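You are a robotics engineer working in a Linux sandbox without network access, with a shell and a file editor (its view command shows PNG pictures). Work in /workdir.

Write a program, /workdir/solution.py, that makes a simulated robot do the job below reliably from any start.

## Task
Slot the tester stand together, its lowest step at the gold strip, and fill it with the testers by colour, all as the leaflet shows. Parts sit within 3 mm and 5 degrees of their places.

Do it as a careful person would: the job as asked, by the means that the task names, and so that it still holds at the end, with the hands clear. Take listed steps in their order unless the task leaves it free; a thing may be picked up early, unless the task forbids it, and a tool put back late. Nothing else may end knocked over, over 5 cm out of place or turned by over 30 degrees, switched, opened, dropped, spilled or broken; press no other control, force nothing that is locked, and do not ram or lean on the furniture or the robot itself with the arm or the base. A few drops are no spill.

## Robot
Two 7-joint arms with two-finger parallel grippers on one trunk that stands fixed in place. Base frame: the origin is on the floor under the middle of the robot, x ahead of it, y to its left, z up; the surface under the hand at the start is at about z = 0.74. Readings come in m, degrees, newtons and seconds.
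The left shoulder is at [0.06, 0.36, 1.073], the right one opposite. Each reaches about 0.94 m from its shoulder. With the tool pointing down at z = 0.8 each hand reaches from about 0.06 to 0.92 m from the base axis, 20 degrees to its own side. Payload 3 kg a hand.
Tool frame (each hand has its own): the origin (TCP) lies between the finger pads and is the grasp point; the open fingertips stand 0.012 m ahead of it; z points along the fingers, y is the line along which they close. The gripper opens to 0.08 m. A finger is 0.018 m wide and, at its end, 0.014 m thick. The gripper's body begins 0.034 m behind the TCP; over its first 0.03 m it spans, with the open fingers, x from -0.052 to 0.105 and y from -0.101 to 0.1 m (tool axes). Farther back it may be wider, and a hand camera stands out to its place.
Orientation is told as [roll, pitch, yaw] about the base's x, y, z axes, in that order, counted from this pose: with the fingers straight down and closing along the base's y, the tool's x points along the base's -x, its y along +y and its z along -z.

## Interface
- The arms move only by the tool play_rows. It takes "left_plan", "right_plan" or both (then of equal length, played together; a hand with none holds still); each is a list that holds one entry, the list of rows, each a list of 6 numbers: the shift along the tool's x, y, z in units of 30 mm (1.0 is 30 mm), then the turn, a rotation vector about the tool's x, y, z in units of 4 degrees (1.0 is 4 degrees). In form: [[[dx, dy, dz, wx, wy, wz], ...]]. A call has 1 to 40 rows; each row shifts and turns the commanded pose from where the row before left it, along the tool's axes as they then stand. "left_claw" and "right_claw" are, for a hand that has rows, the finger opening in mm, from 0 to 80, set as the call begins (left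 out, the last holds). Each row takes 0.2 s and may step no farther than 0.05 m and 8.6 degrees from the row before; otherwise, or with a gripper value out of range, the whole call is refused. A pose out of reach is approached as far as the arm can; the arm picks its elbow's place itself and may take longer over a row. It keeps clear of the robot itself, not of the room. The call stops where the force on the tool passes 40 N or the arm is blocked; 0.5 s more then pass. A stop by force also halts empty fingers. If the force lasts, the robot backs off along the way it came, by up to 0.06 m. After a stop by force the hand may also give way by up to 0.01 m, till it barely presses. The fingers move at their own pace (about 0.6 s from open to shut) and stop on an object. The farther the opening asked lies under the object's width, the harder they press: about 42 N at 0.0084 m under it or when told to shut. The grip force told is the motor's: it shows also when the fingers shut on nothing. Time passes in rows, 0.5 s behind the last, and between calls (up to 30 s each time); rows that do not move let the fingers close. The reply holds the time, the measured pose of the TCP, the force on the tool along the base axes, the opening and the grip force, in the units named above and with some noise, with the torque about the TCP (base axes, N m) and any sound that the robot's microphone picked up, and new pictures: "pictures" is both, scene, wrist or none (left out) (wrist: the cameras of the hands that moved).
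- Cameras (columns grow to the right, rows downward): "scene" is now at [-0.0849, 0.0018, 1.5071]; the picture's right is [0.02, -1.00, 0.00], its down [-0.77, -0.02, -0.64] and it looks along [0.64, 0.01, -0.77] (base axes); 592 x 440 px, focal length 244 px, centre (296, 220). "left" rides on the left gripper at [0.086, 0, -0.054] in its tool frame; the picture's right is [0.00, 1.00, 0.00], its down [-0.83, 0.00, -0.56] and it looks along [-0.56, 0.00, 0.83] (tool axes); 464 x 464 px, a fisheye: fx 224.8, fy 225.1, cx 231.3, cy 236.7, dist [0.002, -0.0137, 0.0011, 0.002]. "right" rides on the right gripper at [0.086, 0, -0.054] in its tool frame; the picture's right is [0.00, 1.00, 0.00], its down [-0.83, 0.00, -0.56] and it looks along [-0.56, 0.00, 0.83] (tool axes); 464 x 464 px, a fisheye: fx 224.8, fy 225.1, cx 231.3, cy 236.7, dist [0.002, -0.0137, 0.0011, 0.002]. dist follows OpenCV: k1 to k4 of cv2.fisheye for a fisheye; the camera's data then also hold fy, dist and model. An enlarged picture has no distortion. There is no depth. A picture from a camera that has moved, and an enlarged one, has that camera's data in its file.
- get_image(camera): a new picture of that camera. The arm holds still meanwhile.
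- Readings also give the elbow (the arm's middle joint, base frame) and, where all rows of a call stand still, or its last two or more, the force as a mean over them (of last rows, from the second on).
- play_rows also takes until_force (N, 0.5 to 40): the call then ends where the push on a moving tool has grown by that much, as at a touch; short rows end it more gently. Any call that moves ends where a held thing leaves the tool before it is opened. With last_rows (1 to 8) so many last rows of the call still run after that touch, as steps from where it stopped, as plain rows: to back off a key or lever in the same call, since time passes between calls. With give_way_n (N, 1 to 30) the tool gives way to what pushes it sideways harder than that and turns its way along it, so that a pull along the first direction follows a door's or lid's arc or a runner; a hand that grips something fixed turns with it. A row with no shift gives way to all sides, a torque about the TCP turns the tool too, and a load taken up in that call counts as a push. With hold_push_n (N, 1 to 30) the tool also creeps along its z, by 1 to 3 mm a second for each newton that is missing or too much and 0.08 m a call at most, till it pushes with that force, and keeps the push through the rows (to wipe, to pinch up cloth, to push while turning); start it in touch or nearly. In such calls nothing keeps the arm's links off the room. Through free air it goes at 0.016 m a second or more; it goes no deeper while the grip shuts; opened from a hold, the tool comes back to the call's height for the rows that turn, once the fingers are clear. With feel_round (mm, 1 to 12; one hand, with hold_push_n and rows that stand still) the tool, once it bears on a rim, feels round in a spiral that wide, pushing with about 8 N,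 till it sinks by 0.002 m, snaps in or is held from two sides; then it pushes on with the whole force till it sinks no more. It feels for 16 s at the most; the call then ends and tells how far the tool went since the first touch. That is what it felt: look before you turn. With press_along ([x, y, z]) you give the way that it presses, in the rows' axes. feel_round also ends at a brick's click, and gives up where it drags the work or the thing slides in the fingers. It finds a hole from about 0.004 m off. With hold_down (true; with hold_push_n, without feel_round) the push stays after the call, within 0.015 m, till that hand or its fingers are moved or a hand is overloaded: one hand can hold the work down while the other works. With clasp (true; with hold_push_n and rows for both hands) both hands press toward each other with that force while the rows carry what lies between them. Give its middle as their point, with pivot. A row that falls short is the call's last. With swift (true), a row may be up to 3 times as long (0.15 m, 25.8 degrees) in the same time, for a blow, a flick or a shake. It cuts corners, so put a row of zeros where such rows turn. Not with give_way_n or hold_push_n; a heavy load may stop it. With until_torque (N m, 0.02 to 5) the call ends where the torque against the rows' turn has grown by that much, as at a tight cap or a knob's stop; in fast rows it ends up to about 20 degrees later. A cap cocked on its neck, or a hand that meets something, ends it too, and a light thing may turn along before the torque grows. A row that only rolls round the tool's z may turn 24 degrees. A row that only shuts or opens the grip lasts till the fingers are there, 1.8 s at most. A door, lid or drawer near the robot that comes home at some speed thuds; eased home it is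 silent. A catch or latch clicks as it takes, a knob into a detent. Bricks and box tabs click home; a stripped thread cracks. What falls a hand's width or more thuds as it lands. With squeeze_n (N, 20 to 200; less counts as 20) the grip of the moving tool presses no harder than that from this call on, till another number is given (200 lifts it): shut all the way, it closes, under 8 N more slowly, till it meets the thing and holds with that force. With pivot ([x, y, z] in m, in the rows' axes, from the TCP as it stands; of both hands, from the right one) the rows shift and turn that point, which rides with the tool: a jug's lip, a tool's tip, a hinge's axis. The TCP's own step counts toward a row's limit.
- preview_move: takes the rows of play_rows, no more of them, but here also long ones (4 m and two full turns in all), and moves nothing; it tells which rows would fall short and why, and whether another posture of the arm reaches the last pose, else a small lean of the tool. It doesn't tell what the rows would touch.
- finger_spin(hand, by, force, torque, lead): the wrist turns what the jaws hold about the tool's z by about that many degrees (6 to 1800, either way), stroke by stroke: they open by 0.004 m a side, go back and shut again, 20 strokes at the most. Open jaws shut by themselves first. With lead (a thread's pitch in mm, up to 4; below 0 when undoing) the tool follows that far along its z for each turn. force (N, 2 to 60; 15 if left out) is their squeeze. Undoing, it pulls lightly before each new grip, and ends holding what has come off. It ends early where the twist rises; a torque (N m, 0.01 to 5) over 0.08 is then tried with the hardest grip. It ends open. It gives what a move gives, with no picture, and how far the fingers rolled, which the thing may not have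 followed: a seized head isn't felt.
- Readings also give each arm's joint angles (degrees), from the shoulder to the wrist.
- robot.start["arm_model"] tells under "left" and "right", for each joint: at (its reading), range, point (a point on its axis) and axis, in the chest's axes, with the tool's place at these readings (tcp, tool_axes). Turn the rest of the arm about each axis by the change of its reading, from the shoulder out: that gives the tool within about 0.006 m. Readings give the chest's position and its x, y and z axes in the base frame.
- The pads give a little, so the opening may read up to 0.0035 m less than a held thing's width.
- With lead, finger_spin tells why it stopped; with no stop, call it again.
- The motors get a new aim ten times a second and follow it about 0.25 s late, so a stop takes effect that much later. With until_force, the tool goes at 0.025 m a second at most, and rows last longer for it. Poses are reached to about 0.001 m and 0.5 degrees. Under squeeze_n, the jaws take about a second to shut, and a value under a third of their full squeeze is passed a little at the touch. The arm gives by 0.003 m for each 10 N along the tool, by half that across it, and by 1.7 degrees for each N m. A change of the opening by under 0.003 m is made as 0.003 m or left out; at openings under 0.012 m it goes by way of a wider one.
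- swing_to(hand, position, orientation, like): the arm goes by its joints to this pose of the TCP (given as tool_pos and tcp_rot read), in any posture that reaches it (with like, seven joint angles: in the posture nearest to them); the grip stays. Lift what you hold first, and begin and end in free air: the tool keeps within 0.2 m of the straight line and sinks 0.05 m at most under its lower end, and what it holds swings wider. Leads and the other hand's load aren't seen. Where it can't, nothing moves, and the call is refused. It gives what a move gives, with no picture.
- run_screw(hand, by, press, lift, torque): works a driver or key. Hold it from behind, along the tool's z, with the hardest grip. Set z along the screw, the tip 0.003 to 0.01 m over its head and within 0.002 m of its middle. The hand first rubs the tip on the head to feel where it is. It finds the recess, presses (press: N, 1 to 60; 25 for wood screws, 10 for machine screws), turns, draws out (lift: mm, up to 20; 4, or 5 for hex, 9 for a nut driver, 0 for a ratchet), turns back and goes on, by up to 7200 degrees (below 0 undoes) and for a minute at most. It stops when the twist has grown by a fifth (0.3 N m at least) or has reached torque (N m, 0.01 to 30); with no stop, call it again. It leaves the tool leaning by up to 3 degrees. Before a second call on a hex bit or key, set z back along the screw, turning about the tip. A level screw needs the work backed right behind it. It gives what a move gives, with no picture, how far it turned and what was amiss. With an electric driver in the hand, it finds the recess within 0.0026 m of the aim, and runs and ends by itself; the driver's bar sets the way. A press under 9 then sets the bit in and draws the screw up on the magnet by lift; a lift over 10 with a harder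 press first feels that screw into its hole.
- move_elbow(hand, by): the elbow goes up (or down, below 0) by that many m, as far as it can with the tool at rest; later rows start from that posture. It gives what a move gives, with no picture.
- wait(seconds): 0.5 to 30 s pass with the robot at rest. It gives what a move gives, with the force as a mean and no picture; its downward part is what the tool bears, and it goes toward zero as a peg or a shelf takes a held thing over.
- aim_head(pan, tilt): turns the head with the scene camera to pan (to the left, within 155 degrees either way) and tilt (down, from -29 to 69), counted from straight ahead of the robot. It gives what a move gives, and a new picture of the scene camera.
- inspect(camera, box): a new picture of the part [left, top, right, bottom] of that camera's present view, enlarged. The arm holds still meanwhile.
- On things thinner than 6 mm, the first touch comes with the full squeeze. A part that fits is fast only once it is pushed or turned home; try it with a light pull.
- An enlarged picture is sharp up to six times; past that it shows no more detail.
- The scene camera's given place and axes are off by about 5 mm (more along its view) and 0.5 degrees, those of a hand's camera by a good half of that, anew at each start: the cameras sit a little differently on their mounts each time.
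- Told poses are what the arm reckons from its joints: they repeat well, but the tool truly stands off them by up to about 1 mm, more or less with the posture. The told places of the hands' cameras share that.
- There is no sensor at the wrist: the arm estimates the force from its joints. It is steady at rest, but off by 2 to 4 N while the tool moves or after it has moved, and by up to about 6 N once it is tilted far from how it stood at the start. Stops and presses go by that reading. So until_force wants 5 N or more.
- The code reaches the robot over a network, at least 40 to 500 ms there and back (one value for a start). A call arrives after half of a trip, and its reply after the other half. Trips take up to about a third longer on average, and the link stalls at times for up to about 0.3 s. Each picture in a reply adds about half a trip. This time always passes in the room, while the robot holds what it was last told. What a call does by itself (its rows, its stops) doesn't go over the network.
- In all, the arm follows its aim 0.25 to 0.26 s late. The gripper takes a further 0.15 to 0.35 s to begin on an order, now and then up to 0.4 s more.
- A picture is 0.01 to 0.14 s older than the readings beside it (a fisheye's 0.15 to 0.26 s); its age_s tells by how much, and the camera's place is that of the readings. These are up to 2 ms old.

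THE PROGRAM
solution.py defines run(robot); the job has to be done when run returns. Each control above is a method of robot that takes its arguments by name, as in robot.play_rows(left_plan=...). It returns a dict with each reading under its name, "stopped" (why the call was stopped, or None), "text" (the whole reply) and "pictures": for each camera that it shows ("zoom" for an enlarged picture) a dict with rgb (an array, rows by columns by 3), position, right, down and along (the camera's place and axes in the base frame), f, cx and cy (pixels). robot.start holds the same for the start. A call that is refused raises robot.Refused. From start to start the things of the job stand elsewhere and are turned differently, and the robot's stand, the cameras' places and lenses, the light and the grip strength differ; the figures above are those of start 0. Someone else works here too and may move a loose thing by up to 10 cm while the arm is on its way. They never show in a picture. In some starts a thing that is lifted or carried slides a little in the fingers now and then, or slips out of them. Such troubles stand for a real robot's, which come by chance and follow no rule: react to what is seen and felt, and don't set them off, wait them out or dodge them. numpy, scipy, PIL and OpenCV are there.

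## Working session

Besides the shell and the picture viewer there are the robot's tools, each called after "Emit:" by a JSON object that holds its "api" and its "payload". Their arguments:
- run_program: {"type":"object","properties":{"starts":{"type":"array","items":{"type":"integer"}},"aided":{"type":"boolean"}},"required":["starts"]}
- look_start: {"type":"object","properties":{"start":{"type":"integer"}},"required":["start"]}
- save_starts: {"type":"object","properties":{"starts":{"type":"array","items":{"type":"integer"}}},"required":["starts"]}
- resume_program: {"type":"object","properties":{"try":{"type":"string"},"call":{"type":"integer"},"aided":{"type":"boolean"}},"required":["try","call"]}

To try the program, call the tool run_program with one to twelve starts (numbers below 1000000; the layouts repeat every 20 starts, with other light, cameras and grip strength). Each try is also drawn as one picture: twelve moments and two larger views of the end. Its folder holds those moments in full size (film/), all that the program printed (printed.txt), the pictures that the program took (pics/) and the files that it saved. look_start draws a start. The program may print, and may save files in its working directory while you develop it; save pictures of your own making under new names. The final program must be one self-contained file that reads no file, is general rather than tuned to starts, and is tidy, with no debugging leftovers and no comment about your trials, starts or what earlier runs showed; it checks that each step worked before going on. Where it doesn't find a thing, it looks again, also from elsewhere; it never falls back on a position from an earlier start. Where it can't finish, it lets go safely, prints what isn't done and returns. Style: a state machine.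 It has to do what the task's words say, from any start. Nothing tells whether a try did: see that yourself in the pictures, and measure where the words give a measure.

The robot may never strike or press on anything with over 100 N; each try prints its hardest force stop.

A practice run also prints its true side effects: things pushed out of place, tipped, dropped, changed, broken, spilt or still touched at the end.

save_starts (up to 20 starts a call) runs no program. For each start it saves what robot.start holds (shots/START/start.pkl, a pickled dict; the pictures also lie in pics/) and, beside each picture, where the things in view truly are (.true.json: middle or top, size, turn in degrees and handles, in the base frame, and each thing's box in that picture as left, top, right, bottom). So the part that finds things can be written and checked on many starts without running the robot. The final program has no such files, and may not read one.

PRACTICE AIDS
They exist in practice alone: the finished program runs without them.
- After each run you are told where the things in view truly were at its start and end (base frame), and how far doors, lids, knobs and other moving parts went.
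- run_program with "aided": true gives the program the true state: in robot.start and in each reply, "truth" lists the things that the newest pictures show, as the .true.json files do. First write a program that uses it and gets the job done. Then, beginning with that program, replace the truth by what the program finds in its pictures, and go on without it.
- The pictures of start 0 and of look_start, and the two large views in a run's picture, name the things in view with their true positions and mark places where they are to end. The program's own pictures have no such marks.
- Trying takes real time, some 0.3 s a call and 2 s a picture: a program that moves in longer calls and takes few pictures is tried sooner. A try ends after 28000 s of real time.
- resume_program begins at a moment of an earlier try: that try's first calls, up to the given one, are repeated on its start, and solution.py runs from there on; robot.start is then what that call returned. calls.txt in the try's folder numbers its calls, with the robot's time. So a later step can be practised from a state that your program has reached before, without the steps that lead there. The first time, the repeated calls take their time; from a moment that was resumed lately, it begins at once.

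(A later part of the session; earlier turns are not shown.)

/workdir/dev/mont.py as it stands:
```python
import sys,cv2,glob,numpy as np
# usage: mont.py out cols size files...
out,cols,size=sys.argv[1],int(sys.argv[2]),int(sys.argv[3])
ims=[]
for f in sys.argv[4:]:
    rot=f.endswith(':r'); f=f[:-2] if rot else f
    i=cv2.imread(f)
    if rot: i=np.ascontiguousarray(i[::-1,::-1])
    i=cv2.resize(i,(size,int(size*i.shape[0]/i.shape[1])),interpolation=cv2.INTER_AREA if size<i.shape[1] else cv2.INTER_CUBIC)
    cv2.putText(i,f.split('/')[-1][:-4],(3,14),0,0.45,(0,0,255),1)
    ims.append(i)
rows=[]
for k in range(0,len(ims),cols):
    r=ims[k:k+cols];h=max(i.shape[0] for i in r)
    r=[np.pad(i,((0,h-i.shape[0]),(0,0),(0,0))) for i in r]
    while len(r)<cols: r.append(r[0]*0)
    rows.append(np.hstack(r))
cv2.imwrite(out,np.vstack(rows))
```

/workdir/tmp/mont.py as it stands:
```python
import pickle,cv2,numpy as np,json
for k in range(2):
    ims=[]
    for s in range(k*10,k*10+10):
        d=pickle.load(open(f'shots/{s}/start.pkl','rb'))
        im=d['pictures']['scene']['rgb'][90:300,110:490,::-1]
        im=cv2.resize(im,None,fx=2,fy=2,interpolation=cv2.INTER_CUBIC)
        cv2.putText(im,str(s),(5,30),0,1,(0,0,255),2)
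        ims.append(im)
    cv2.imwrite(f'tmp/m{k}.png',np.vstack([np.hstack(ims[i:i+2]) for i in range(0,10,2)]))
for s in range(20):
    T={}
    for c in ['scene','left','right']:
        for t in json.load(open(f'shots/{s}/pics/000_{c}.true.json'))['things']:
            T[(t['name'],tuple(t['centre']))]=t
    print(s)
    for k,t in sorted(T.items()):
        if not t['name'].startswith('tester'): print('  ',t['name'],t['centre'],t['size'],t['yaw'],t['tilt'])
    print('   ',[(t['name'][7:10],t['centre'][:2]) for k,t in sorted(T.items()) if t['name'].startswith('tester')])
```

```bash
cd /workdir && cat src/70_job.py dev/log.py dev/stop1.py dev/build.sh dev/dbg.py
```

```text
# ---------------------------------------------------------------------------------------------------
# The job
# ---------------------------------------------------------------------------------------------------

MOST_FAILURES = 6


class Job:
    """A state machine: each state is a method that returns the next one."""

    def __init__(self, robot):
        self.link = Link(robot)
        self.left, self.right = self.arms = [Arm(self.link, side) for side in ("left", "right")]
        self.world = World()
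        self.planner = Planner(self.world, self.arms)
        self.scene_correction = np.eye(4)
        self.table_views = []
        self.plan = None

    def run(self):
        state = self.survey
        while state:
            state = state()

    # -- Moves and looks that the states share ------------------------------------------------------

    def other(self, arm):
        return self.right if arm is self.left else self.left

    def travel(self, arm, goal):
        """Rise, and swing over to a pose at or above the goal."""
        if distance(arm.aim, goal) < 3 and np.linalg.norm(change_of(inverse(arm.aim) @ goal)[3:]) < 2:
            return True
        start, swings = self.planner.route(arm, goal)
        if distance(start, arm.aim) > 1 and not arm.glide(start):
            return False
        return all(arm.swing(pose, joints) for pose, joints in swings)

    def park(self, arm):
        side = 1 if arm is self.left else -1
        if distance(arm.aim, shift(360, side * 600, 1130)) > 10:
            yaw = -side * 90 if self.world.children(arm) else 0
            self.travel(arm, tool_pose((360, side * 600, 1130), yaw, 20 * bool(yaw)))

    def scene_pictures(self):
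        """Enlarged pictures of the table's left and right half, with the arms out of the way."""
        for arm in self.arms:
            self.park(arm)
        self.link.call("aim_head", pan=0, tilt=50)
        return [self.link.close_up(np.array([(200, y, TABLE_Z) for y in ys] + [(950, y, 900) for y in ys]))
                for ys in ((-20, 580), (-580, 20))]

    def viewpoint(self, arm, point, yaw, height=200):
        """A pose within reach from which the hand's camera, turned by yaw from the arm's bearing, sees the point."""
        way = point[:2] - arm.chain.shoulder[:2]
        yaw = np.degrees(np.arctan2(way[1], way[0])) + yaw * (1 if arm is self.right else -1)
        spots = [point[:2] - unit(way) * back for back in range(0, 400, 20)]
        poses = [tool_pose((*spot, TABLE_Z + height), yaw, -10) @ shift(x=-25) for spot in spots]
        return poses[int(np.argmax(self.planner.rate(arm, poses, 80, self.world.solids()) > 1.3))]

    # -- States -------------------------------------------------------------------------------------

    def survey(self):
        """Find the big things from the head, and set all three cameras right against the plinth."""
        world = self.world
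        pictures = self.scene_pictures()
        for thing in (world.plinth, world.rack, world.leaflet):
            world.find(thing, [View(picture) for picture in pictures])
        views = []
        for arm in self.arms:
            taken = []
            for yaw in (-40, 40, 120):
                self.travel(arm, self.viewpoint(arm, world.plinth.pose[:3, 3], yaw))
                taken.append(arm.look())
            self.park(arm)
            world.plinth.set(world.measure(world.plinth, taken, 8).pose)
            arm.camera_correction = self.calibrate(taken, (2.5, 2.5, 2.5, 0.4, 0.4, 0.4), 2.0)
            views += taken
        scene = [View(picture) for picture in pictures]
        self.scene_correction = self.calibrate(scene, (5, 5, 7, 0.5, 0.5, 0.5), 0.0)
        self.table_views = scene
        for thing in (world.rack, world.leaflet, *world.shelves, *world.testers):
            world.find(thing, scene)
        return self.choose

    def calibrate(self, views, prior, play):
        """Correct the views' camera, and the plinth's pose by about play; gives the correction."""
        plinth = self.world.plinth
        change, _, _ = fit_edges(PLINTH, views, lambda c, view: inverse(view.told @ nudge(c[:6])) @ plinth.pose @ nudge(c[6:]),
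                                 (*prior, play, play, 0, 0, 0, play / 4), self.world.solids([plinth]))
        plinth.set(plinth.pose @ nudge(change[6:]))
        for view in views:
            view.pose = view.told @ nudge(change[:6])
        return nudge(change[:6])

    def choose(self):
        """Plan the next step."""
        world = self.world
        waiting = [thing for thing in world.parts + world.testers if thing.parent is not world.plinth]
        if not waiting:
            return self.finish
        thing, sign = waiting[0], world.sign
        if thing.failures >= MOST_FAILURES or thing.local is None:
            return self.finish
        if thing.parent in self.arms:
            self.plan = self.planner.plan_held(thing)
            return self.put if self.plan else self.finish
        if thing is world.brace and sign.parent is world.rack:
            self.plan = self.planner.plan(sign, self.arms, [])
            return self.take if self.plan else self.finish
        free = [arm for arm in self.arms if not world.children(arm)]
        self.plan = self.planner.plan_seating(thing, free)
        if self.plan:
            return self.take
        return self.hand_over if sign.parent in self.arms else self.finish

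    def failed(self, thing):
        thing.failures += 1
        return self.choose

    def take(self):
        """Look at the thing from close above, grip it and lift it."""
        world, plan = self.world, self.plan
        arm, thing = plan.arm, plan.thing
        self.park(self.other(arm))
        hover = self.hover_over(plan)
        self.travel(arm, hover)
        view = arm.look(hover, opening=plan.grip.opening)
        if not world.track_around(hover[:3, 3], view, thing.parent or thing):
            return self.failed(thing)
        if distance(self.hover_over(plan), hover) > 15 or not self.planner.is_clear(plan):
            return self.failed(thing)
        if not self.grasp(plan):
            return self.failed(thing)
        arm.glide(raised(arm.aim, 25), step=10)
        return self.put if plan.goal is not None else self.choose

    def hover_over(self, plan):
        """The pose over the grip at which the fingertips are well above the thing and any tester."""
        top = max(apply(plan.thing.pose, plan.thing.shape.skin)[:, 2].max() - 40 * (plan.thing.shape is CHEEK), TABLE_Z + 90)
        return raised(plan.pick, top + 30 - plan.pick[2, 3])

    def grasp(self, plan):
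        """Go down from the hover and shut the fingers; tells whether they hold the thing."""
        arm, grip, hover = plan.arm, plan.grip, self.hover_over(plan)
        arm.glide(hover, raised(plan.pick, min(36, hover[2, 3] - plan.pick[2, 3])), step=25)
        arm.glide(plan.pick, until_force=10)
        if distance(arm.pose, plan.pick) < 4:
            arm.set_fingers(0)
            if abs(arm.gap + 0.8 - grip.width) < 2.5:
                plan.thing.set(plan.thing.pose @ turn(z=plan.turn), arm)
                return True
            arm.set_fingers(grip.opening)
        arm.glide(hover)
        return False

    def hand_over(self):
        """Pass the sign to the other hand."""
        sign = self.world.sign
        giver, taker = sign.parent, self.other(sign.parent)
        meeting = shift(470, 0, 960) @ turn(z=90 if giver is self.right else -90)
        self.park(taker)
        self.travel(giver, meeting @ inverse(sign.local))
        self.measure_hold(giver, giver.look(meeting @ inverse(sign.local)))
        plan = Plan(sign, taker, sign.grips[0], 180)
        hover = self.hover_over(plan)
        self.travel(taker, hover)
        view = taker.look(hover, opening=plan.grip.opening)
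        hand = moved(fingers(giver.gap) + PALM, giver.pose)
        fit = fit_pose(SIGN, [view], sign.pose, (2, 2, 1.5, 0.3, 0.5, 0.5), hand)
        sign.set(fit.pose, giver)
        if not self.grasp(plan):
            return self.failed(sign)
        giver.set_fingers(plan.grip.opening + 10)
        giver.glide(giver.aim @ shift(z=-60))
        self.park(giver)
        return self.choose

    def measure_hold(self, arm, view):
        """Measure how the thing sits in the fingers; tells whether it is there."""
        thing, = self.world.children(arm)
        still = fit_pose(thing.shape, [view], thing.pose, (1, 1, 0.6, 0.4, 0.5, 0.4), pivot=inverse(thing.local))
        slid = fit_pose(thing.shape, [view], thing.pose, (5, 1, 5, 0.6, 6, 0.6), pivot=inverse(thing.local))
        fit = slid if slid.quality > still.quality + 0.08 else still
        thing.set(fit.pose, arm)
        return fit.quality > 0.3

    def measure_goal(self, plan, view):
        """The pose in which the thing is to be set down."""
        world = self.world
        if not plan.seating:
            return plan.goal
        world.track(world.plinth, view)
        fit = world.fit_group(plan.thing.supports, world.plinth, [view], (0.8, 0.8, 0.3, 0, 0, 0.3), jumps=1)
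        return (fit.pose if fit.quality > 0.4 else world.plinth.pose) @ plan.goal

    def put(self):
        """Carry the thing over its goal, line it up by the camera and slide it down."""
        world, plan = self.world, self.plan
        arm, thing = plan.arm, plan.thing
        self.park(self.other(arm))
        goal = world.plinth.pose @ plan.goal if plan.seating else plan.goal
        self.travel(arm, raised(goal, thing.depth + 40) @ inverse(thing.local))
        for stage in range(2):
            low = raised(goal, thing.depth + 14) @ inverse(thing.local)
            view = arm.look(*[raised(low, arm.aim[2, 3] - low[2, 3]), low][:2 * stage], step=30)
            if arm.gap < 2 or not self.measure_hold(arm, view):
                thing.parent = thing.local = None
                return self.failed(thing)
            goal = self.measure_goal(plan, view)
        home = goal @ inverse(thing.local)
        if not self.slide_in(arm, home, thing.depth):
            arm.glide(raised(home, thing.depth + 14), step=10)
            return self.failed(thing)
        arm.set_fingers(plan.grip.opening)
        thing.set(world.plinth.pose @ plan.goal if plan.seating else goal, world.plinth if plan.seating else None)
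        return self.check

    def slide_in(self, arm, home, depth):
        """Lower the held thing to home, feeling round if it catches; tells whether it got there."""
        arm.glide(raised(home, depth + 6), rest=1)
        arm.glide(raised(home, -2), until_force=8)
        if arm.pose[2, 3] - home[2, 3] > 2.5:
            arm.press(12, feel_round=3)
        return arm.pose[2, 3] - home[2, 3] < 2.5

    def check(self):
        """Back away and see whether the thing stands where it should."""
        world, plan = self.world, self.plan
        arm, thing = plan.arm, plan.thing
        view = arm.look(raised(arm.aim, 55), step=20)
        if plan.seating:
            world.track(world.plinth, view)
            fit = fit_pose(thing.shape, [view], thing.pose, (2, 2, 3, 1, 1, 1), world.solids([thing]))
        return self.choose

    def finish(self):
        for arm in self.arms:
            self.park(arm)
        undone = [thing.name for thing in self.world.parts + self.world.testers if thing.parent is not self.world.plinth]
        print("Not done: " + ", ".join(undone) if undone else "The stand is built and filled.")


def run(robot):
    Job(robot).run()


# ===================== DEV LOGGING (not part of the final program) =====================
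import time as _time, pickle as _pickle, traceback as _tb
_log=open('log.txt','w'); _J=[None]; _n=[0]; _fits=[]; _calls=[0]
np.set_printoptions(precision=1,suppress=True,linewidth=200)
def L(*a):
    t=_J[0].link.reply['time_s'] if _J[0] else 0
    print('%5.1f #%d'%(t,_calls[0]),*a,file=_log,flush=True)
def _six(p): return np.r_[p[:3,3],yaw_of(p)]
_NAMES={id(v):k for k,v in list(globals().items()) if isinstance(v,Shape)}
_fit_pose=fit_pose
def fit_pose(shape,views,pose,prior,blockers=(),pivot=np.eye(4),jumps=2):
    f=_fit_pose(shape,views,pose,prior,blockers,pivot,jumps)
    if len(views)==1 and hasattr(views[0],'tag'):
        L('      fit',_NAMES.get(id(shape),'group%d'%len(shape.solids)),'pr',prior[0],'d',change_of(inverse(pose@pivot)@f.pose@pivot),'q %.2f'%f.quality,f.count)
        v=views[0]
        if not hasattr(v,'ov'): v.ov=cv2.resize((v.rgb[...,::-1]*255).astype(np.uint8),None,fx=2,fy=2,interpolation=cv2.INTER_CUBIC)
        P,_=shape.edges(apply(inverse(f.pose),v.eye)); P=apply(f.pose,P); ok=np.ones(len(P),bool)
        for s in list(blockers)+v.hand: ok&=~s.hides(v.eye,P+unit(v.eye-P),-0.2)
        for u in (v.pixels(P[ok])+0.5)*2-0.5:
            if 0<=u[0]<v.ov.shape[1]-1 and 0<=u[1]<v.ov.shape[0]-1: v.ov[int(u[1]+.5),int(u[0]+.5)]=(0,255,0) if f.quality>0.5 else (0,0,255)
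        _dirty[v.tag]=v
    return f
_dirty={}
def _flush():
    for k,v in _dirty.items(): cv2.imwrite('ov_%03d.jpg'%k,v.ov,[1,88])
    _dirty.clear()
_look=Arm.look
def look(self,*a,**k):
    v=_look(self,*a,**k); v.tag=_calls[0]; L('   LOOK',self.side,v.tag); _snap(v); return v
Arm.look=look
def _snap(v):
    J=_J[0]; W=J.world
    st={'things':[(t.name,None if t.local is None else t.pose,getattr(t.parent,'name',getattr(t.parent,'side',None))) for t in W.things],
        'corr':{a.side:a.camera_correction for a in J.arms},'scene':J.scene_correction,'tools':{a.side:(a.pose,a.gap,a.joints) for a in J.arms},
        'truth':J.link.reply.get('truth')}
    _pickle.dump(st,open('st_%03d.pkl'%_calls[0],'wb'))
_call=Link.call
def call(self,control,**a):
    _flush(); _calls[0]+=1
    try: r=_call(self,control,**a)
    except Exception as e: L('   REFUSED',control,e); raise
    side=a.get('hand') or ('left' if 'left_plan' in a else 'right')
    if control!='aim_head':
        opt={k:v for k,v in a.items() if k in('until_force','hold_push_n','feel_round','left_claw','right_claw')}
        extra=[l for l in r['text'].split('\n') if not l.startswith(('time_s','left_','right_','chest','head pan')) and l.strip()]
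        L('   ',control[:5],side[0],len(a.get(side+'_plan',[[]])[0]),opt or '',np.array(r[side+'_tool_pos'])*1000,np.array(r[side+'_tcp_rot']),'F',np.array(r[side+'_contact_force']),'gap %.1f'%(r[side+'_finger_gap']*1000),r['stopped'] or '',' | '.join(extra)[:260])
    return r
Link.call=call
_close=Link.close_up
def close_up(self,p): _calls[0]+=1; return _close(self,p)
Link.close_up=close_up
_find=World.find
def find(self,thing,views,area=TABLE_AREA):
    r=_find(self,thing,views,area); L('   find',thing.name,r,_six(thing.pose) if r else '','near' if area!=TABLE_AREA else ''); return r
World.find=find
_slide=Job.slide_in
def slide_in(self,arm,home,*a):
    L('   home',home[:3,3]); r=_slide(self,arm,home,*a); L('   SLIDE',self.plan.thing.name,r,'end-home',arm.pose[:3,3]-home[:3,3]); return r
Job.slide_in=slide_in
def _wrap(name):
    f=getattr(Job,name)
    def g(self,*a,**k):
        p=self.plan; t=_time.process_time()
        L('STATE',name,*((p.thing.name,p.arm.side,'turn',p.turn,'grip',[i for i,x in enumerate(p.thing.grips) if x is p.grip],'seating',p.seating) if p and name not in('choose',) else ()))
        r=f(self,*a,**k); _flush()
        if name=='survey': L('corr',[change_of(a.camera_correction) for a in self.arms],change_of(self.scene_correction),'plinth',_six(self.world.plinth.pose))
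        return r
    setattr(Job,name,g)
for _s in ('survey','choose','take','put','check','hand_over','finish','failed','search','draw_plinth','review','press_home','lost','lay_down'):
    if hasattr(Job,_s): _wrap(_s)
def run(robot):
    _J[0]=Job(robot)
    if 'dev_setup' in globals(): dev_setup(_J[0])
    try: _J[0].run()
    except BaseException: L(_tb.format_exc()); raise
    finally: _flush()

def dev_setup(J):
    ch=J.choose
    def choose():
        if all(t.parent is J.world.plinth for t in J.world.cheeks): return J.finish
        return ch()
    J.choose=choose
#!/bin/bash
# usage: build.sh [extra dev files...]
cd /workdir; cat src/*.py "$@" > solution.py; python3 -c "import ast;ast.parse(open('solution.py').read())" && wc -l solution.py
import sys,glob,json,pickle
exec(''.join(open(f).read() for f in sorted(glob.glob('/workdir/src/*.py'))))
def load(f):
    z=json.load(open(f[:-4]+'.json'));z['rgb']=cv2.imread(f)[...,::-1];return z
def overlay(view,items,scale=2,blockers=(),im=None):
    if im is None: im=cv2.resize((view.rgb[...,::-1]*255).astype(np.uint8),None,fx=scale,fy=scale,interpolation=cv2.INTER_CUBIC)
    for shape,pose,col in items:
        P,_=shape.edges(apply(inverse(pose),view.eye)); P=apply(pose,P)
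        ok=np.ones(len(P),bool)
        for s in list(blockers)+view.hand: ok&=~s.hides(view.eye,P+unit(view.eye-P),-0.2)
        for u in (view.pixels(P[ok])+0.5)*scale-0.5:
            if 0<=u[0]<im.shape[1]-1 and 0<=u[1]<im.shape[0]-1: im[int(u[1]+.5),int(u[0]+.5)]=col
    return im
def tpose(t,dz):
    return shift(*(np.array(t['centre'])*1000+[0,0,dz]))@turn(z=t['yaw'])
def truth(s):
    T=json.load(open(f'/workdir/shots/{s%20}/pics/000_scene.true.json'))['things']
    N=['plinth','cheek1','cheek2','brace','sign','white','yellow','green','pshelf','brown','red','orange','blue','bshelf','pink','purple']
    dz={'plinth':13,'cheek1':-60.5,'cheek2':-60.5,'brace':-20,'sign':-55,'pshelf':-6,'bshelf':-6}
    out={n:tpose(t,dz.get(n,0)) for n,t in zip(N,T)}
    for n in out:
        if n not in dz: out[n][2,3]=740
    return out
```

```bash
cd /workdir && ls runs && cut -c1-230 runs/011_start44/log.txt | sed 's/| *\(left\|right\)* *[Tt]he joints allow.*//' | grep -v '      fit' | head -120
```

```text
002_start1
003_start0
004_start0
005_start0
006_start0
007_start0
008_start20
008_start21
008_start22
008_start23
008_start24
008_start25
008_start26
008_start27
008_start28
008_start29
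009_start0
010_start40
010_start43
010_start46
010_start49
011_start42
011_start44
  0.0 #0 STATE survey
  2.3 #1     swing l 0  [ 359.5  599.9 1130.3] [ 0.   0.1 -0.2] F [1.3 0.2 2.6] gap 79.9  
  4.7 #2     swing r 0  [ 359.4 -600.6 1130.3] [ 0.   0.1 -0.1] F [ 0.7  0.  -0.5] gap 79.9  
  6.0 #5    find plinth True [589.6 -80.6 766.  -86.5] 
  6.0 #5    find rack True [ 624.7 -348.3  760.    -1.8] 
  6.0 #5    find leaflet True [771.2 202.3 740.    0.7] 
 13.1 #6     swing l 0  [ 628.4  359.6 1091.4] [-2.7  3.9 -0.1] F [1.1 0.6 2. ] gap 79.9  
 15.8 #7     swing l 0  [614.3 -78.7 935.3] [-0.2  9.9  0.4] F [-1.3  0.7  2.1] gap 79.9  
 17.8 #8     play_ l 2  [614.7 -80.4 935.6] [-0.2  9.9  0.4] F [0.3 2.  1.6] gap 79.9  left joints allow a turn about the tool's z of: [260.0, -90.0]
 17.8 #8    LOOK left 8
 20.6 #9     swing l 0  [ 594.  -104.8  935.6] [  0.1  10.  -79.7] F [1.1 0.3 4. ] gap 79.9  
 21.8 #10     play_ l 2  [ 594.  -104.7  935.5] [  0.1  10.  -79.5] F [1.  0.4 4. ] gap 79.9  left joints allow a turn about the tool's z of: [190.0, -170.0]
 21.8 #10    LOOK left 10
 24.8 #11     swing l 0  [566.9 -89.4 935.6] [   0.2   10.2 -159.7] F [0.7 1.1 2.2] gap 79.9  
 26.0 #12     play_ l 2  [566.9 -89.5 935.4] [   0.2   10.1 -159.6] F [0.6 1.  2.1] gap 79.9  left joints allow a turn about the tool's z of: [110.0, -260.0]
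 26.0 #12    LOOK left 12
 29.0 #13     swing l 0  [ 605.9  351.7 1072.9] [  3.    4.4 -78.8] F [0.5 2.3 2.7] gap 79.9  
 31.9 #14     swing l 0  [ 360.5  600.  1129.9] [ 0.1  0.2 -0.1] F [-0.2  0.   2. ] gap 79.9  
 35.8 #15     swing r 0  [617.4 -76.5 936.2] [ -0.1  10.  -11.7] F [ 0.  -0.1  1.4] gap 79.9  
 37.8 #16     play_ r 2  [617.1 -75.7 936.1] [ -0.1  10.  -11.7] F [ 0.9 -0.8  1.6] gap 79.9  right joints allow a turn about the tool's z of: [90.0, -280.0]
 37.8 #16    LOOK right 16
 40.5 #17     swing r 0  [601.6 -48.2 935.9] [-0.2  9.8 68.4] F [ 0.3 -0.9  0.9] gap 79.9  
 41.7 #18     play_ r 2  [601.7 -48.2 936. ] [-0.2  9.8 68.3] F [ 0.4 -0.9  1. ] gap 79.9  right joints allow a turn about the tool's z of: [160.0, -200.0]
 41.7 #18    LOOK right 18
 44.5 #19     swing r 0  [572.3 -58.4 936.2] [  0.1  10.1 148.6] F [ 0.9 -0.1 -0.2] gap 79.9  
 45.7 #20     play_ r 2  [572.2 -58.3 936.1] [  0.2  10.1 148.5] F [ 0.7 -0.1 -0.3] gap 79.9  right joints allow a turn about the tool's z of: [270.0, -110.0]
 45.7 #20    LOOK right 20
 48.8 #21     swing r 0  [ 359.3 -600.4 1130.1] [0.  0.1 0. ] F [ 2.2 -0.5  1.4] gap 79.9  
 48.8 #21    find rack True [ 627.8 -341.3  760.    -1.6] 
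 48.8 #21    find leaflet True [776.9 212.3 740.    0.7] 
 48.8 #21    find pot shelf True [603.8 213.8 740.   -0.1] 
 48.8 #21    find middle shelf True [566.4 128.1 740.   -2.4] 
 48.8 #21    find top shelf True [580.2 292.5 740.   -1.9] 
 48.8 #21    find pink spray True [ 420.5 -296.9  740.     0. ] 
 48.8 #21    find purple spray True [ 350. -158.  740.    0.] 
 48.8 #21    find teal spray True [437.4 382.6 740.    0. ] 
 48.8 #21    find black spray False  
 48.8 #21    find brown dropper True [401.  285.9 740.    0. ] 
 48.8 #21    find red dropper True [ 404.9 -423.   740.     0. ] 
 48.8 #21    find orange dropper True [ 327.9 -268.7  740.     0. ] 
 48.8 #21    find blue dropper True [371.9  98.9 740.    0. ] 
 48.8 #21    find white pot True [420.3 -31.1 740.    0. ] 
 48.8 #21    find yellow pot True [352.9 161.4 740.    0. ] 
 48.8 #21    find green pot True [ 343.9 -376.6  740.     0. ] 
 48.8 #21 corr [array([-0.8, -0.2, -3. , -0.2,  0. ,  0. ]), array([ 2.8, -0.5, -1.1, -0.1, -0. , -0. ])] [-0.5  4.  -5.7  0.3 -0.5 -0. ] plinth [591.5 -71.9 766.  -86.3]
 48.8 #21 STATE choose
 48.8 #21 STATE take left cheek right turn 0 grip [0] seating True
 58.1 #22     swing r 0  [ 654.3 -267.   885.2] [ -0.2 -19.9  -1.4] F [-0.1 -1.8  0.1] gap 79.9  
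 60.2 #23     play_ r 3 {'right_claw': 26.0} [ 654.2 -266.9  885.2] [ -0.2 -19.9  -1.4] F [-0.1 -1.8  0.3] gap 26.2  right joints allow a turn about the tool's z of: [150.0, -270.0]
 60.2 #23    LOOK right 23
 61.8 #24     play_ r 2  [ 654.8 -266.1  872.8] [ -0.1 -19.9  -1.4] F [ 0.1 -0.5 -0.3] gap 26.2  right joints allow a turn about the tool's z of: [150.0, -270.0]
 64.1 #25     play_ r 1 {'until_force': 10} [ 654.7 -266.4  835.9] [ -0.1 -19.9  -1.4] F [ 1.  -0.6  0.8] gap 26.2  right joints allow a turn about the tool's z of: [150.0, -270.0]
 65.6 #26     play_ r 1 {'right_claw': 0.0} [ 654.7 -266.4  836.2] [ -0.1 -19.9  -1.4] F [ 0.9 -0.5  1.1] gap 8.9  right joints allow a turn about the tool's z of: [150.0, -270.0]
 67.0 #27     play_ r 3  [ 654.7 -266.6  861.1] [ -0.2 -19.9  -1.4] F [ 0.5 -0.2 -2.3] gap 8.9  right joints allow a turn about the tool's z of: [150.0, -270.0]
 67.0 #27 STATE put left cheek right turn 0 grip [0] seating True
 68.3 #28     play_ r 2  [ 655.2 -267.   910.8] [ -0.2 -19.8  -1.4] F [ 0.6 -0.9 -0.9] gap 8.9  right joints allow a turn about the tool's z of: [150.0, -260.0]
 70.9 #29     swing r 0  [613.4  37.2 910.8] [ -0.1 -20.    3.9] F [ 1.3 -1.4 -1.6] gap 8.9  
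 72.9 #30     play_ r 2  [613.3  38.2 910.3] [ -0.1 -20.    3.9] F [ 1.  -1.5 -1.6] gap 8.9  right joints allow a turn about the tool's z of: [120.0, -280.0]
 72.9 #30    LOOK right 30
 75.0 #31     play_ r 5  [611.9  39.  868.6] [ -0.1 -20.    3.9] F [ 0.  -1.1 -2.9] gap 8.9  right joints allow a turn about the tool's z of: [120.0, -280.0]
 75.0 #31    LOOK right 31
 75.0 #31    home [613.1  37.7 840.8]
 76.6 #32     play_ r 2  [613.5  37.9 860.5] [ -0.1 -20.    3.9] F [-0.5 -0.8 -0.7] gap 8.9  right joints allow a turn about the tool's z of: [120.0, -280.0]
 78.3 #33     play_ r 1 {'until_force': 8} [613.5  38.  842. ] [ -0.1 -20.1   3.9] F [ 0.2 -1.7  4.9] gap 8.9  right joints allow a turn about the tool's z of: [120.0, -290.0]
 78.3 #33    SLIDE left cheek True end-home [0.4 0.3 1.2]
 80.5 #34     play_ r 1 {'right_claw': 26.0} [613.5  38.  842. ] [ -0.1 -20.1   3.9] F [ 0.6 -1.   0.2] gap 25.9  right joints allow a turn about the tool's z of: [120.0, -290.0]
 80.5 #34 STATE check left cheek right turn 0 grip [0] seating True
 82.3 #35     play_ r 5  [612.8  38.  894. ] [ -0.1 -20.1   3.9] F [ 0.4 -1.1  0.4] gap 25.9  right joints allow a turn about the tool's z of: [120.0, -280.0]
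 82.3 #35    LOOK right 35
 82.3 #35 STATE choose
 82.3 #35 STATE take right cheek right turn 0 grip [0] seating True
 83.8 #36     play_ r 1  [613.3  37.3 933.3] [ -0.1 -20.    3.9] F [ 1.5 -0.5 -1.5] gap 25.9  right joints allow a turn about the tool's z of: [120.0, -280.0]
 85.7 #37     swing r 0  [ 652.3 -317.1  934.5] [  0.  -20.2  -1.4] F [ 1.5 -0.2  0.3] gap 25.9  
 87.5 #38     play_ r 4 {'right_claw': 26.0} [ 653.4 -316.5  885.2] [ -0.2 -20.1  -1.4] F [-0.4 -0.7 -1.1] gap 25.9  right joints allow a turn about the tool's z of: [160.0, -260.0]
 87.5 #38    LOOK right 38
 89.0 #39     play_ r 2  [ 652.4 -316.2  871.8] [ -0.2 -20.1  -1.4] F [ 0.5 -0.3 -1. ] gap 25.9  right joints allow a turn about the tool's z of: [160.0, -260.0]
 91.2 #40     play_ r 1 {'until_force': 10} [ 652.8 -316.2  836.8] [ -0.2 -20.2  -1.4] F [-0.8 -0.9  0.8] gap 25.9  right joints allow a turn about the tool's z of: [160.0, -270.0]
 92.6 #41     play_ r 1 {'right_claw': 0.0} [ 652.7 -316.1  836.7] [ -0.1 -20.1  -1.4] F [-0.8 -0.7  0.7] gap 8.9  right joints allow a turn about the tool's z of: [160.0, -270.0]
 94.0 #42     play_ r 3  [ 653.3 -316.3  861.1] [ -0.2 -20.1  -1.4] F [-0.1 -0.6 -1.2] gap 8.9  right joints allow a turn about the tool's z of: [160.0, -260.0]
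 94.0 #42 STATE put right cheek right turn 0 grip [0] seating True
 95.1 #43     play_ r 1  [ 653.3 -316.5  885.5] [ -0.2 -20.   -1.5] F [ 0.8 -1.2 -2.2] gap 8.9  right joints allow a turn about the tool's z of: [160.0, -260.0]
 96.5 #44     swing r 0  [ 626.2 -177.8  896.8] [  0.  -20.1   3.7] F [ 0.9 -1.1 -1.9] gap 8.9  
 97.8 #45     play_ r 2  [ 625.7 -177.7  896.4] [  0.  -20.1   3.7] F [ 0.7 -0.2 -1.6] gap 8.9  right joints allow a turn about the tool's z of: [150.0, -270.0]
 97.8 #45    LOOK right 45
 99.8 #46     play_ r 4  [ 625.6 -177.7  870.2] [  0.  -20.1   3.7] F [ 0.6 -1.6 -0.9] gap 8.9  right joints allow a turn about the tool's z of: [150.0, -270.0]
 99.8 #46    LOOK right 46
 99.8 #46    home [ 626.3 -177.8  841.8]
101.4 #47     play_ r 2  [ 625.9 -177.8  862. ] [  0.  -20.1   3.7] F [-1.3 -1.1 -1.4] gap 8.9  right joints allow a turn about the tool's z of: [150.0, -270.0]
103.0 #48     play_ r 1 {'until_force': 8} [ 626.7 -177.4  854. ] [  0.  -19.8   3.8] F [ 0.6 -0.8 -1.6] gap 8.9 stopped in row 1 (right hand): the force on the tool changed by as much as was asked; the commanded pose now lies on 
114.3 #49     play_ r 3 {'hold_push_n': 12, 'feel_round': 3} [ 626.  -174.5  848.1] [ -2.5 -19.1   4.1] F [ 1.3 -2.9 -0.1] gap 8.9 stopped in row 3 (right hand): it sank and bears again, or is held from two sides; the commanded po
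114.3 #49    SLIDE right cheek False end-home [-0.3  3.3  6.3]
115.7 #50     play_ r 3  [ 626.8 -177.   869. ] [  0.6 -19.8   3.7] F [ 0.6 -1.  -1.4] gap 8.9  right joints allow a turn about the tool's z of: [150.0, -270.0]
115.7 #50 STATE failed right cheek right turn 0 grip [0] seating True
115.7 #50 STATE choose
115.7 #50 STATE put right cheek right turn 0 grip [0] seating True
116.8 #51     play_ r 1  [ 626.7 -176.9  893.5] [  0.6 -19.8   3.7] F [ 0.2 -0.8 -0.5] gap 8.9  right joints allow a turn about the tool's z of: [150.0, -270.0]
117.9 #52     swing r 0  [ 627.1 -178.1  895.4] [  0.1 -19.8   3.8] F [-0.5 -1.3 -1.3] gap 8.9  
119.1 #53     play_ r 2  [ 627.  -178.   895.4] [  0.1 -19.8   3.9] F [-0.4 -1.2 -1.2] gap 8.9  right joints allow a turn about the tool's z of: [150.0, -270.0]
119.1 #53    LOOK right 53
121.0 #54     play_ r 4  [ 624.2 -178.7  869.1] [ -0.1 -23.    3.5] F [-0.7 -0.1 -0.4] gap 8.9  right joints allow a turn about the tool's z of: [150.0, -280.0]
121.0 #54    LOOK right 54
121.0 #54    home [ 623.8 -178.5  841. ]
122.6 #55     play_ r 2  [ 624.  -178.5  861. ] [ -0.1 -23.    3.5] F [-0.1  0.5 -0.3] gap 8.9  right joints allow a turn about the tool's z of: [150.0, -280.0]
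124.3 #56     play_ r 1 {'until_force': 8} [ 624.5 -179.1  852.7] [ -0.1 -23.    3.5] F [ 0.  -1.5 -1.5] gap 8.9 stopped in row 1 (right hand): the force on the tool changed by as much as was asked; the commanded pose now lies on 
137.5 #57     play_ r 3 {'hold_push_n': 12, 'feel_round': 3} [ 624.9 -178.5  841.2] [ -0.5 -26.6   3.5] F [ 0.7 -2.4  0.9] gap 8.9 stopped in row 3 (right hand): it sank and bears again, or is held from two sides; the commanded po
137.5 #57    SLIDE right cheek True end-home [ 1.1 -0.   0.2]
138.8 #58     play_ r 1 {'right_claw': 26.0} [ 624.8 -178.5  841.2] [ -0.6 -26.6   3.5] F [ 0.5 -2.3 -0.4] gap 25.9  right joints allow a turn about the tool's z of: [160.0, -290.0]
138.8 #58 STATE check right cheek right turn 0 grip [0] seating True
140.6 #59     play_ r 5  [ 624.7 -178.6  896.1] [ -0.6 -26.6   3.5] F [ 0.9 -1.2 -0.7] gap 25.9  right joints allow a turn about the tool's z of: [150.0, -280.0]
140.6 #59    LOOK right 59
140.6 #59 STATE finish right cheek right turn 0 grip [0] seating True
144.1 #60     swing r 0  [ 360.  -600.  1130.2] [ 0.1 -0.1  0. ] F [ 1.2 -0.4  0.6] gap 25.9  
```

View /workdir/start0/pics/000_scene.png

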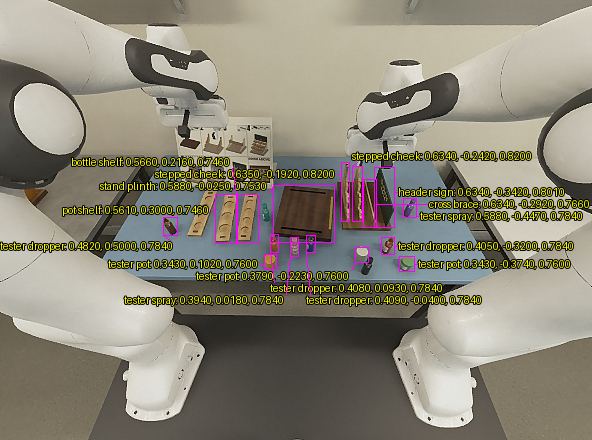

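```bash
cd /workdir && sed -n '/STATE take right cheek/,$p' runs/011_start44/log.txt | grep -E 'fit|LOOK|home|stopped' | sed "s/\(left\|right\) joints allow.*//" | cut -c1-400; python3 dev/mont.py tmp/m.jpg 2 800 runs/011_start44/ov_045.jpg runs/011_start44/ov_046.jpg runs/011_start44/ov_053.jpg runs/011_start44/ov_054.jpg
```

```text
 87.5 #38    LOOK right 38
 87.5 #38       fit group11 pr 5.0 d [-0.3 -0.   0.   0.   0.   0. ] q 0.83 531
 97.8 #45    LOOK right 45
 97.8 #45       fit CHEEK pr 1 d [-0.  -0.1 -1.1 -0.   0.   0. ] q 0.87 126
 97.8 #45       fit CHEEK pr 5 d [ 0.1 -0.1 -1.4 -0.  -0.2  0. ] q 0.89 128
 97.8 #45       fit group9 pr 5.0 d [ 0.1  0.4  0.  -0.   0.   0.2] q 0.74 285
 97.8 #45       fit group1 pr 0.8 d [-0.1 -0.8  0.7 -0.   0.  -0. ] q 1.00 143
 99.8 #46    LOOK right 46
 99.8 #46       fit CHEEK pr 1 d [-0.3  0.2 -0.4  0.  -0.1  0. ] q 0.89 127
 99.8 #46       fit CHEEK pr 5 d [-0.3  0.2 -0.5  0.  -0.2  0. ] q 0.89 128
 99.8 #46       fit group9 pr 5.0 d [ 0.2  0.4  0.   0.   0.  -0. ] q 0.69 227
 99.8 #46       fit group1 pr 0.8 d [-0.2 -0.9  0.7  0.   0.  -0. ] q 0.91 138
 99.8 #46    home [ 626.3 -177.8  841.8]
103.0 #48     play_ r 1 {'until_force': 8} [ 626.7 -177.4  854. ] [  0.  -19.8   3.8] F [ 0.6 -0.8 -1.6] gap 8.9 stopped in row 1 (right hand): the force on the tool changed by as much as was asked; the commanded pose now lies on the row's line, as far along as the tool got 
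114.3 #49     play_ r 3 {'hold_push_n': 12, 'feel_round': 3} [ 626.  -174.5  848.1] [ -2.5 -19.1   4.1] F [ 1.3 -2.9 -0.1] gap 8.9 stopped in row 3 (right hand): it sank and bears again, or is held from two sides; the commanded pose is now the measured one 
114.3 #49    SLIDE right cheek False end-home [-0.3  3.3  6.3]
119.1 #53    LOOK right 53
119.1 #53       fit CHEEK pr 1 d [-0.5 -0.1 -1.6  0.1  1.2 -0. ] q 0.71 125
119.1 #53       fit CHEEK pr 5 d [-0.  -0.1 -0.7  0.2  3.1  0. ] q 0.87 119
119.1 #53       fit group9 pr 5.0 d [ 0.8 -1.4  0.   0.   0.  -0.5] q 0.67 284
119.1 #53       fit group1 pr 0.8 d [-0.1 -0.7  0.8 -0.   0.  -0.1] q 0.98 143
121.0 #54    LOOK right 54
121.0 #54       fit CHEEK pr 1 d [-0.4 -0.1 -0.  -0.1  0.1 -0.1] q 0.88 119
121.0 #54       fit CHEEK pr 5 d [-0.4 -0.1 -0.  -0.2  0.1 -0.1] q 0.90 118
121.0 #54       fit group9 pr 5.0 d [-0.5 -0.1  0.   0.   0.   0. ] q 0.72 222
121.0 #54       fit group1 pr 0.8 d [-0.1 -0.7  0.6  0.   0.  -0. ] q 0.89 133
121.0 #54    home [ 623.8 -178.5  841. ]
124.3 #56     play_ r 1 {'until_force': 8} [ 624.5 -179.1  852.7] [ -0.1 -23.    3.5] F [ 0.  -1.5 -1.5] gap 8.9 stopped in row 1 (right hand): the force on the tool changed by as much as was asked; the commanded pose now lies on the row's line, as far along as the tool got 
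137.5 #57     play_ r 3 {'hold_push_n': 12, 'feel_round': 3} [ 624.9 -178.5  841.2] [ -0.5 -26.6   3.5] F [ 0.7 -2.4  0.9] gap 8.9 stopped in row 3 (right hand): it sank and bears again, or is held from two sides; the commanded pose is now the measured one 
137.5 #57    SLIDE right cheek True end-home [ 1.1 -0.   0.2]
140.6 #59    LOOK right 59
140.6 #59       fit group17 pr 5.0 d [ 0.3 -0.   0.  -0.   0.  -0.1] q 0.77 447
140.6 #59       fit CHEEK pr 2 d [-0.2  0.2  0.7  0.2  0.1 -0.1] q 0.90 190
```

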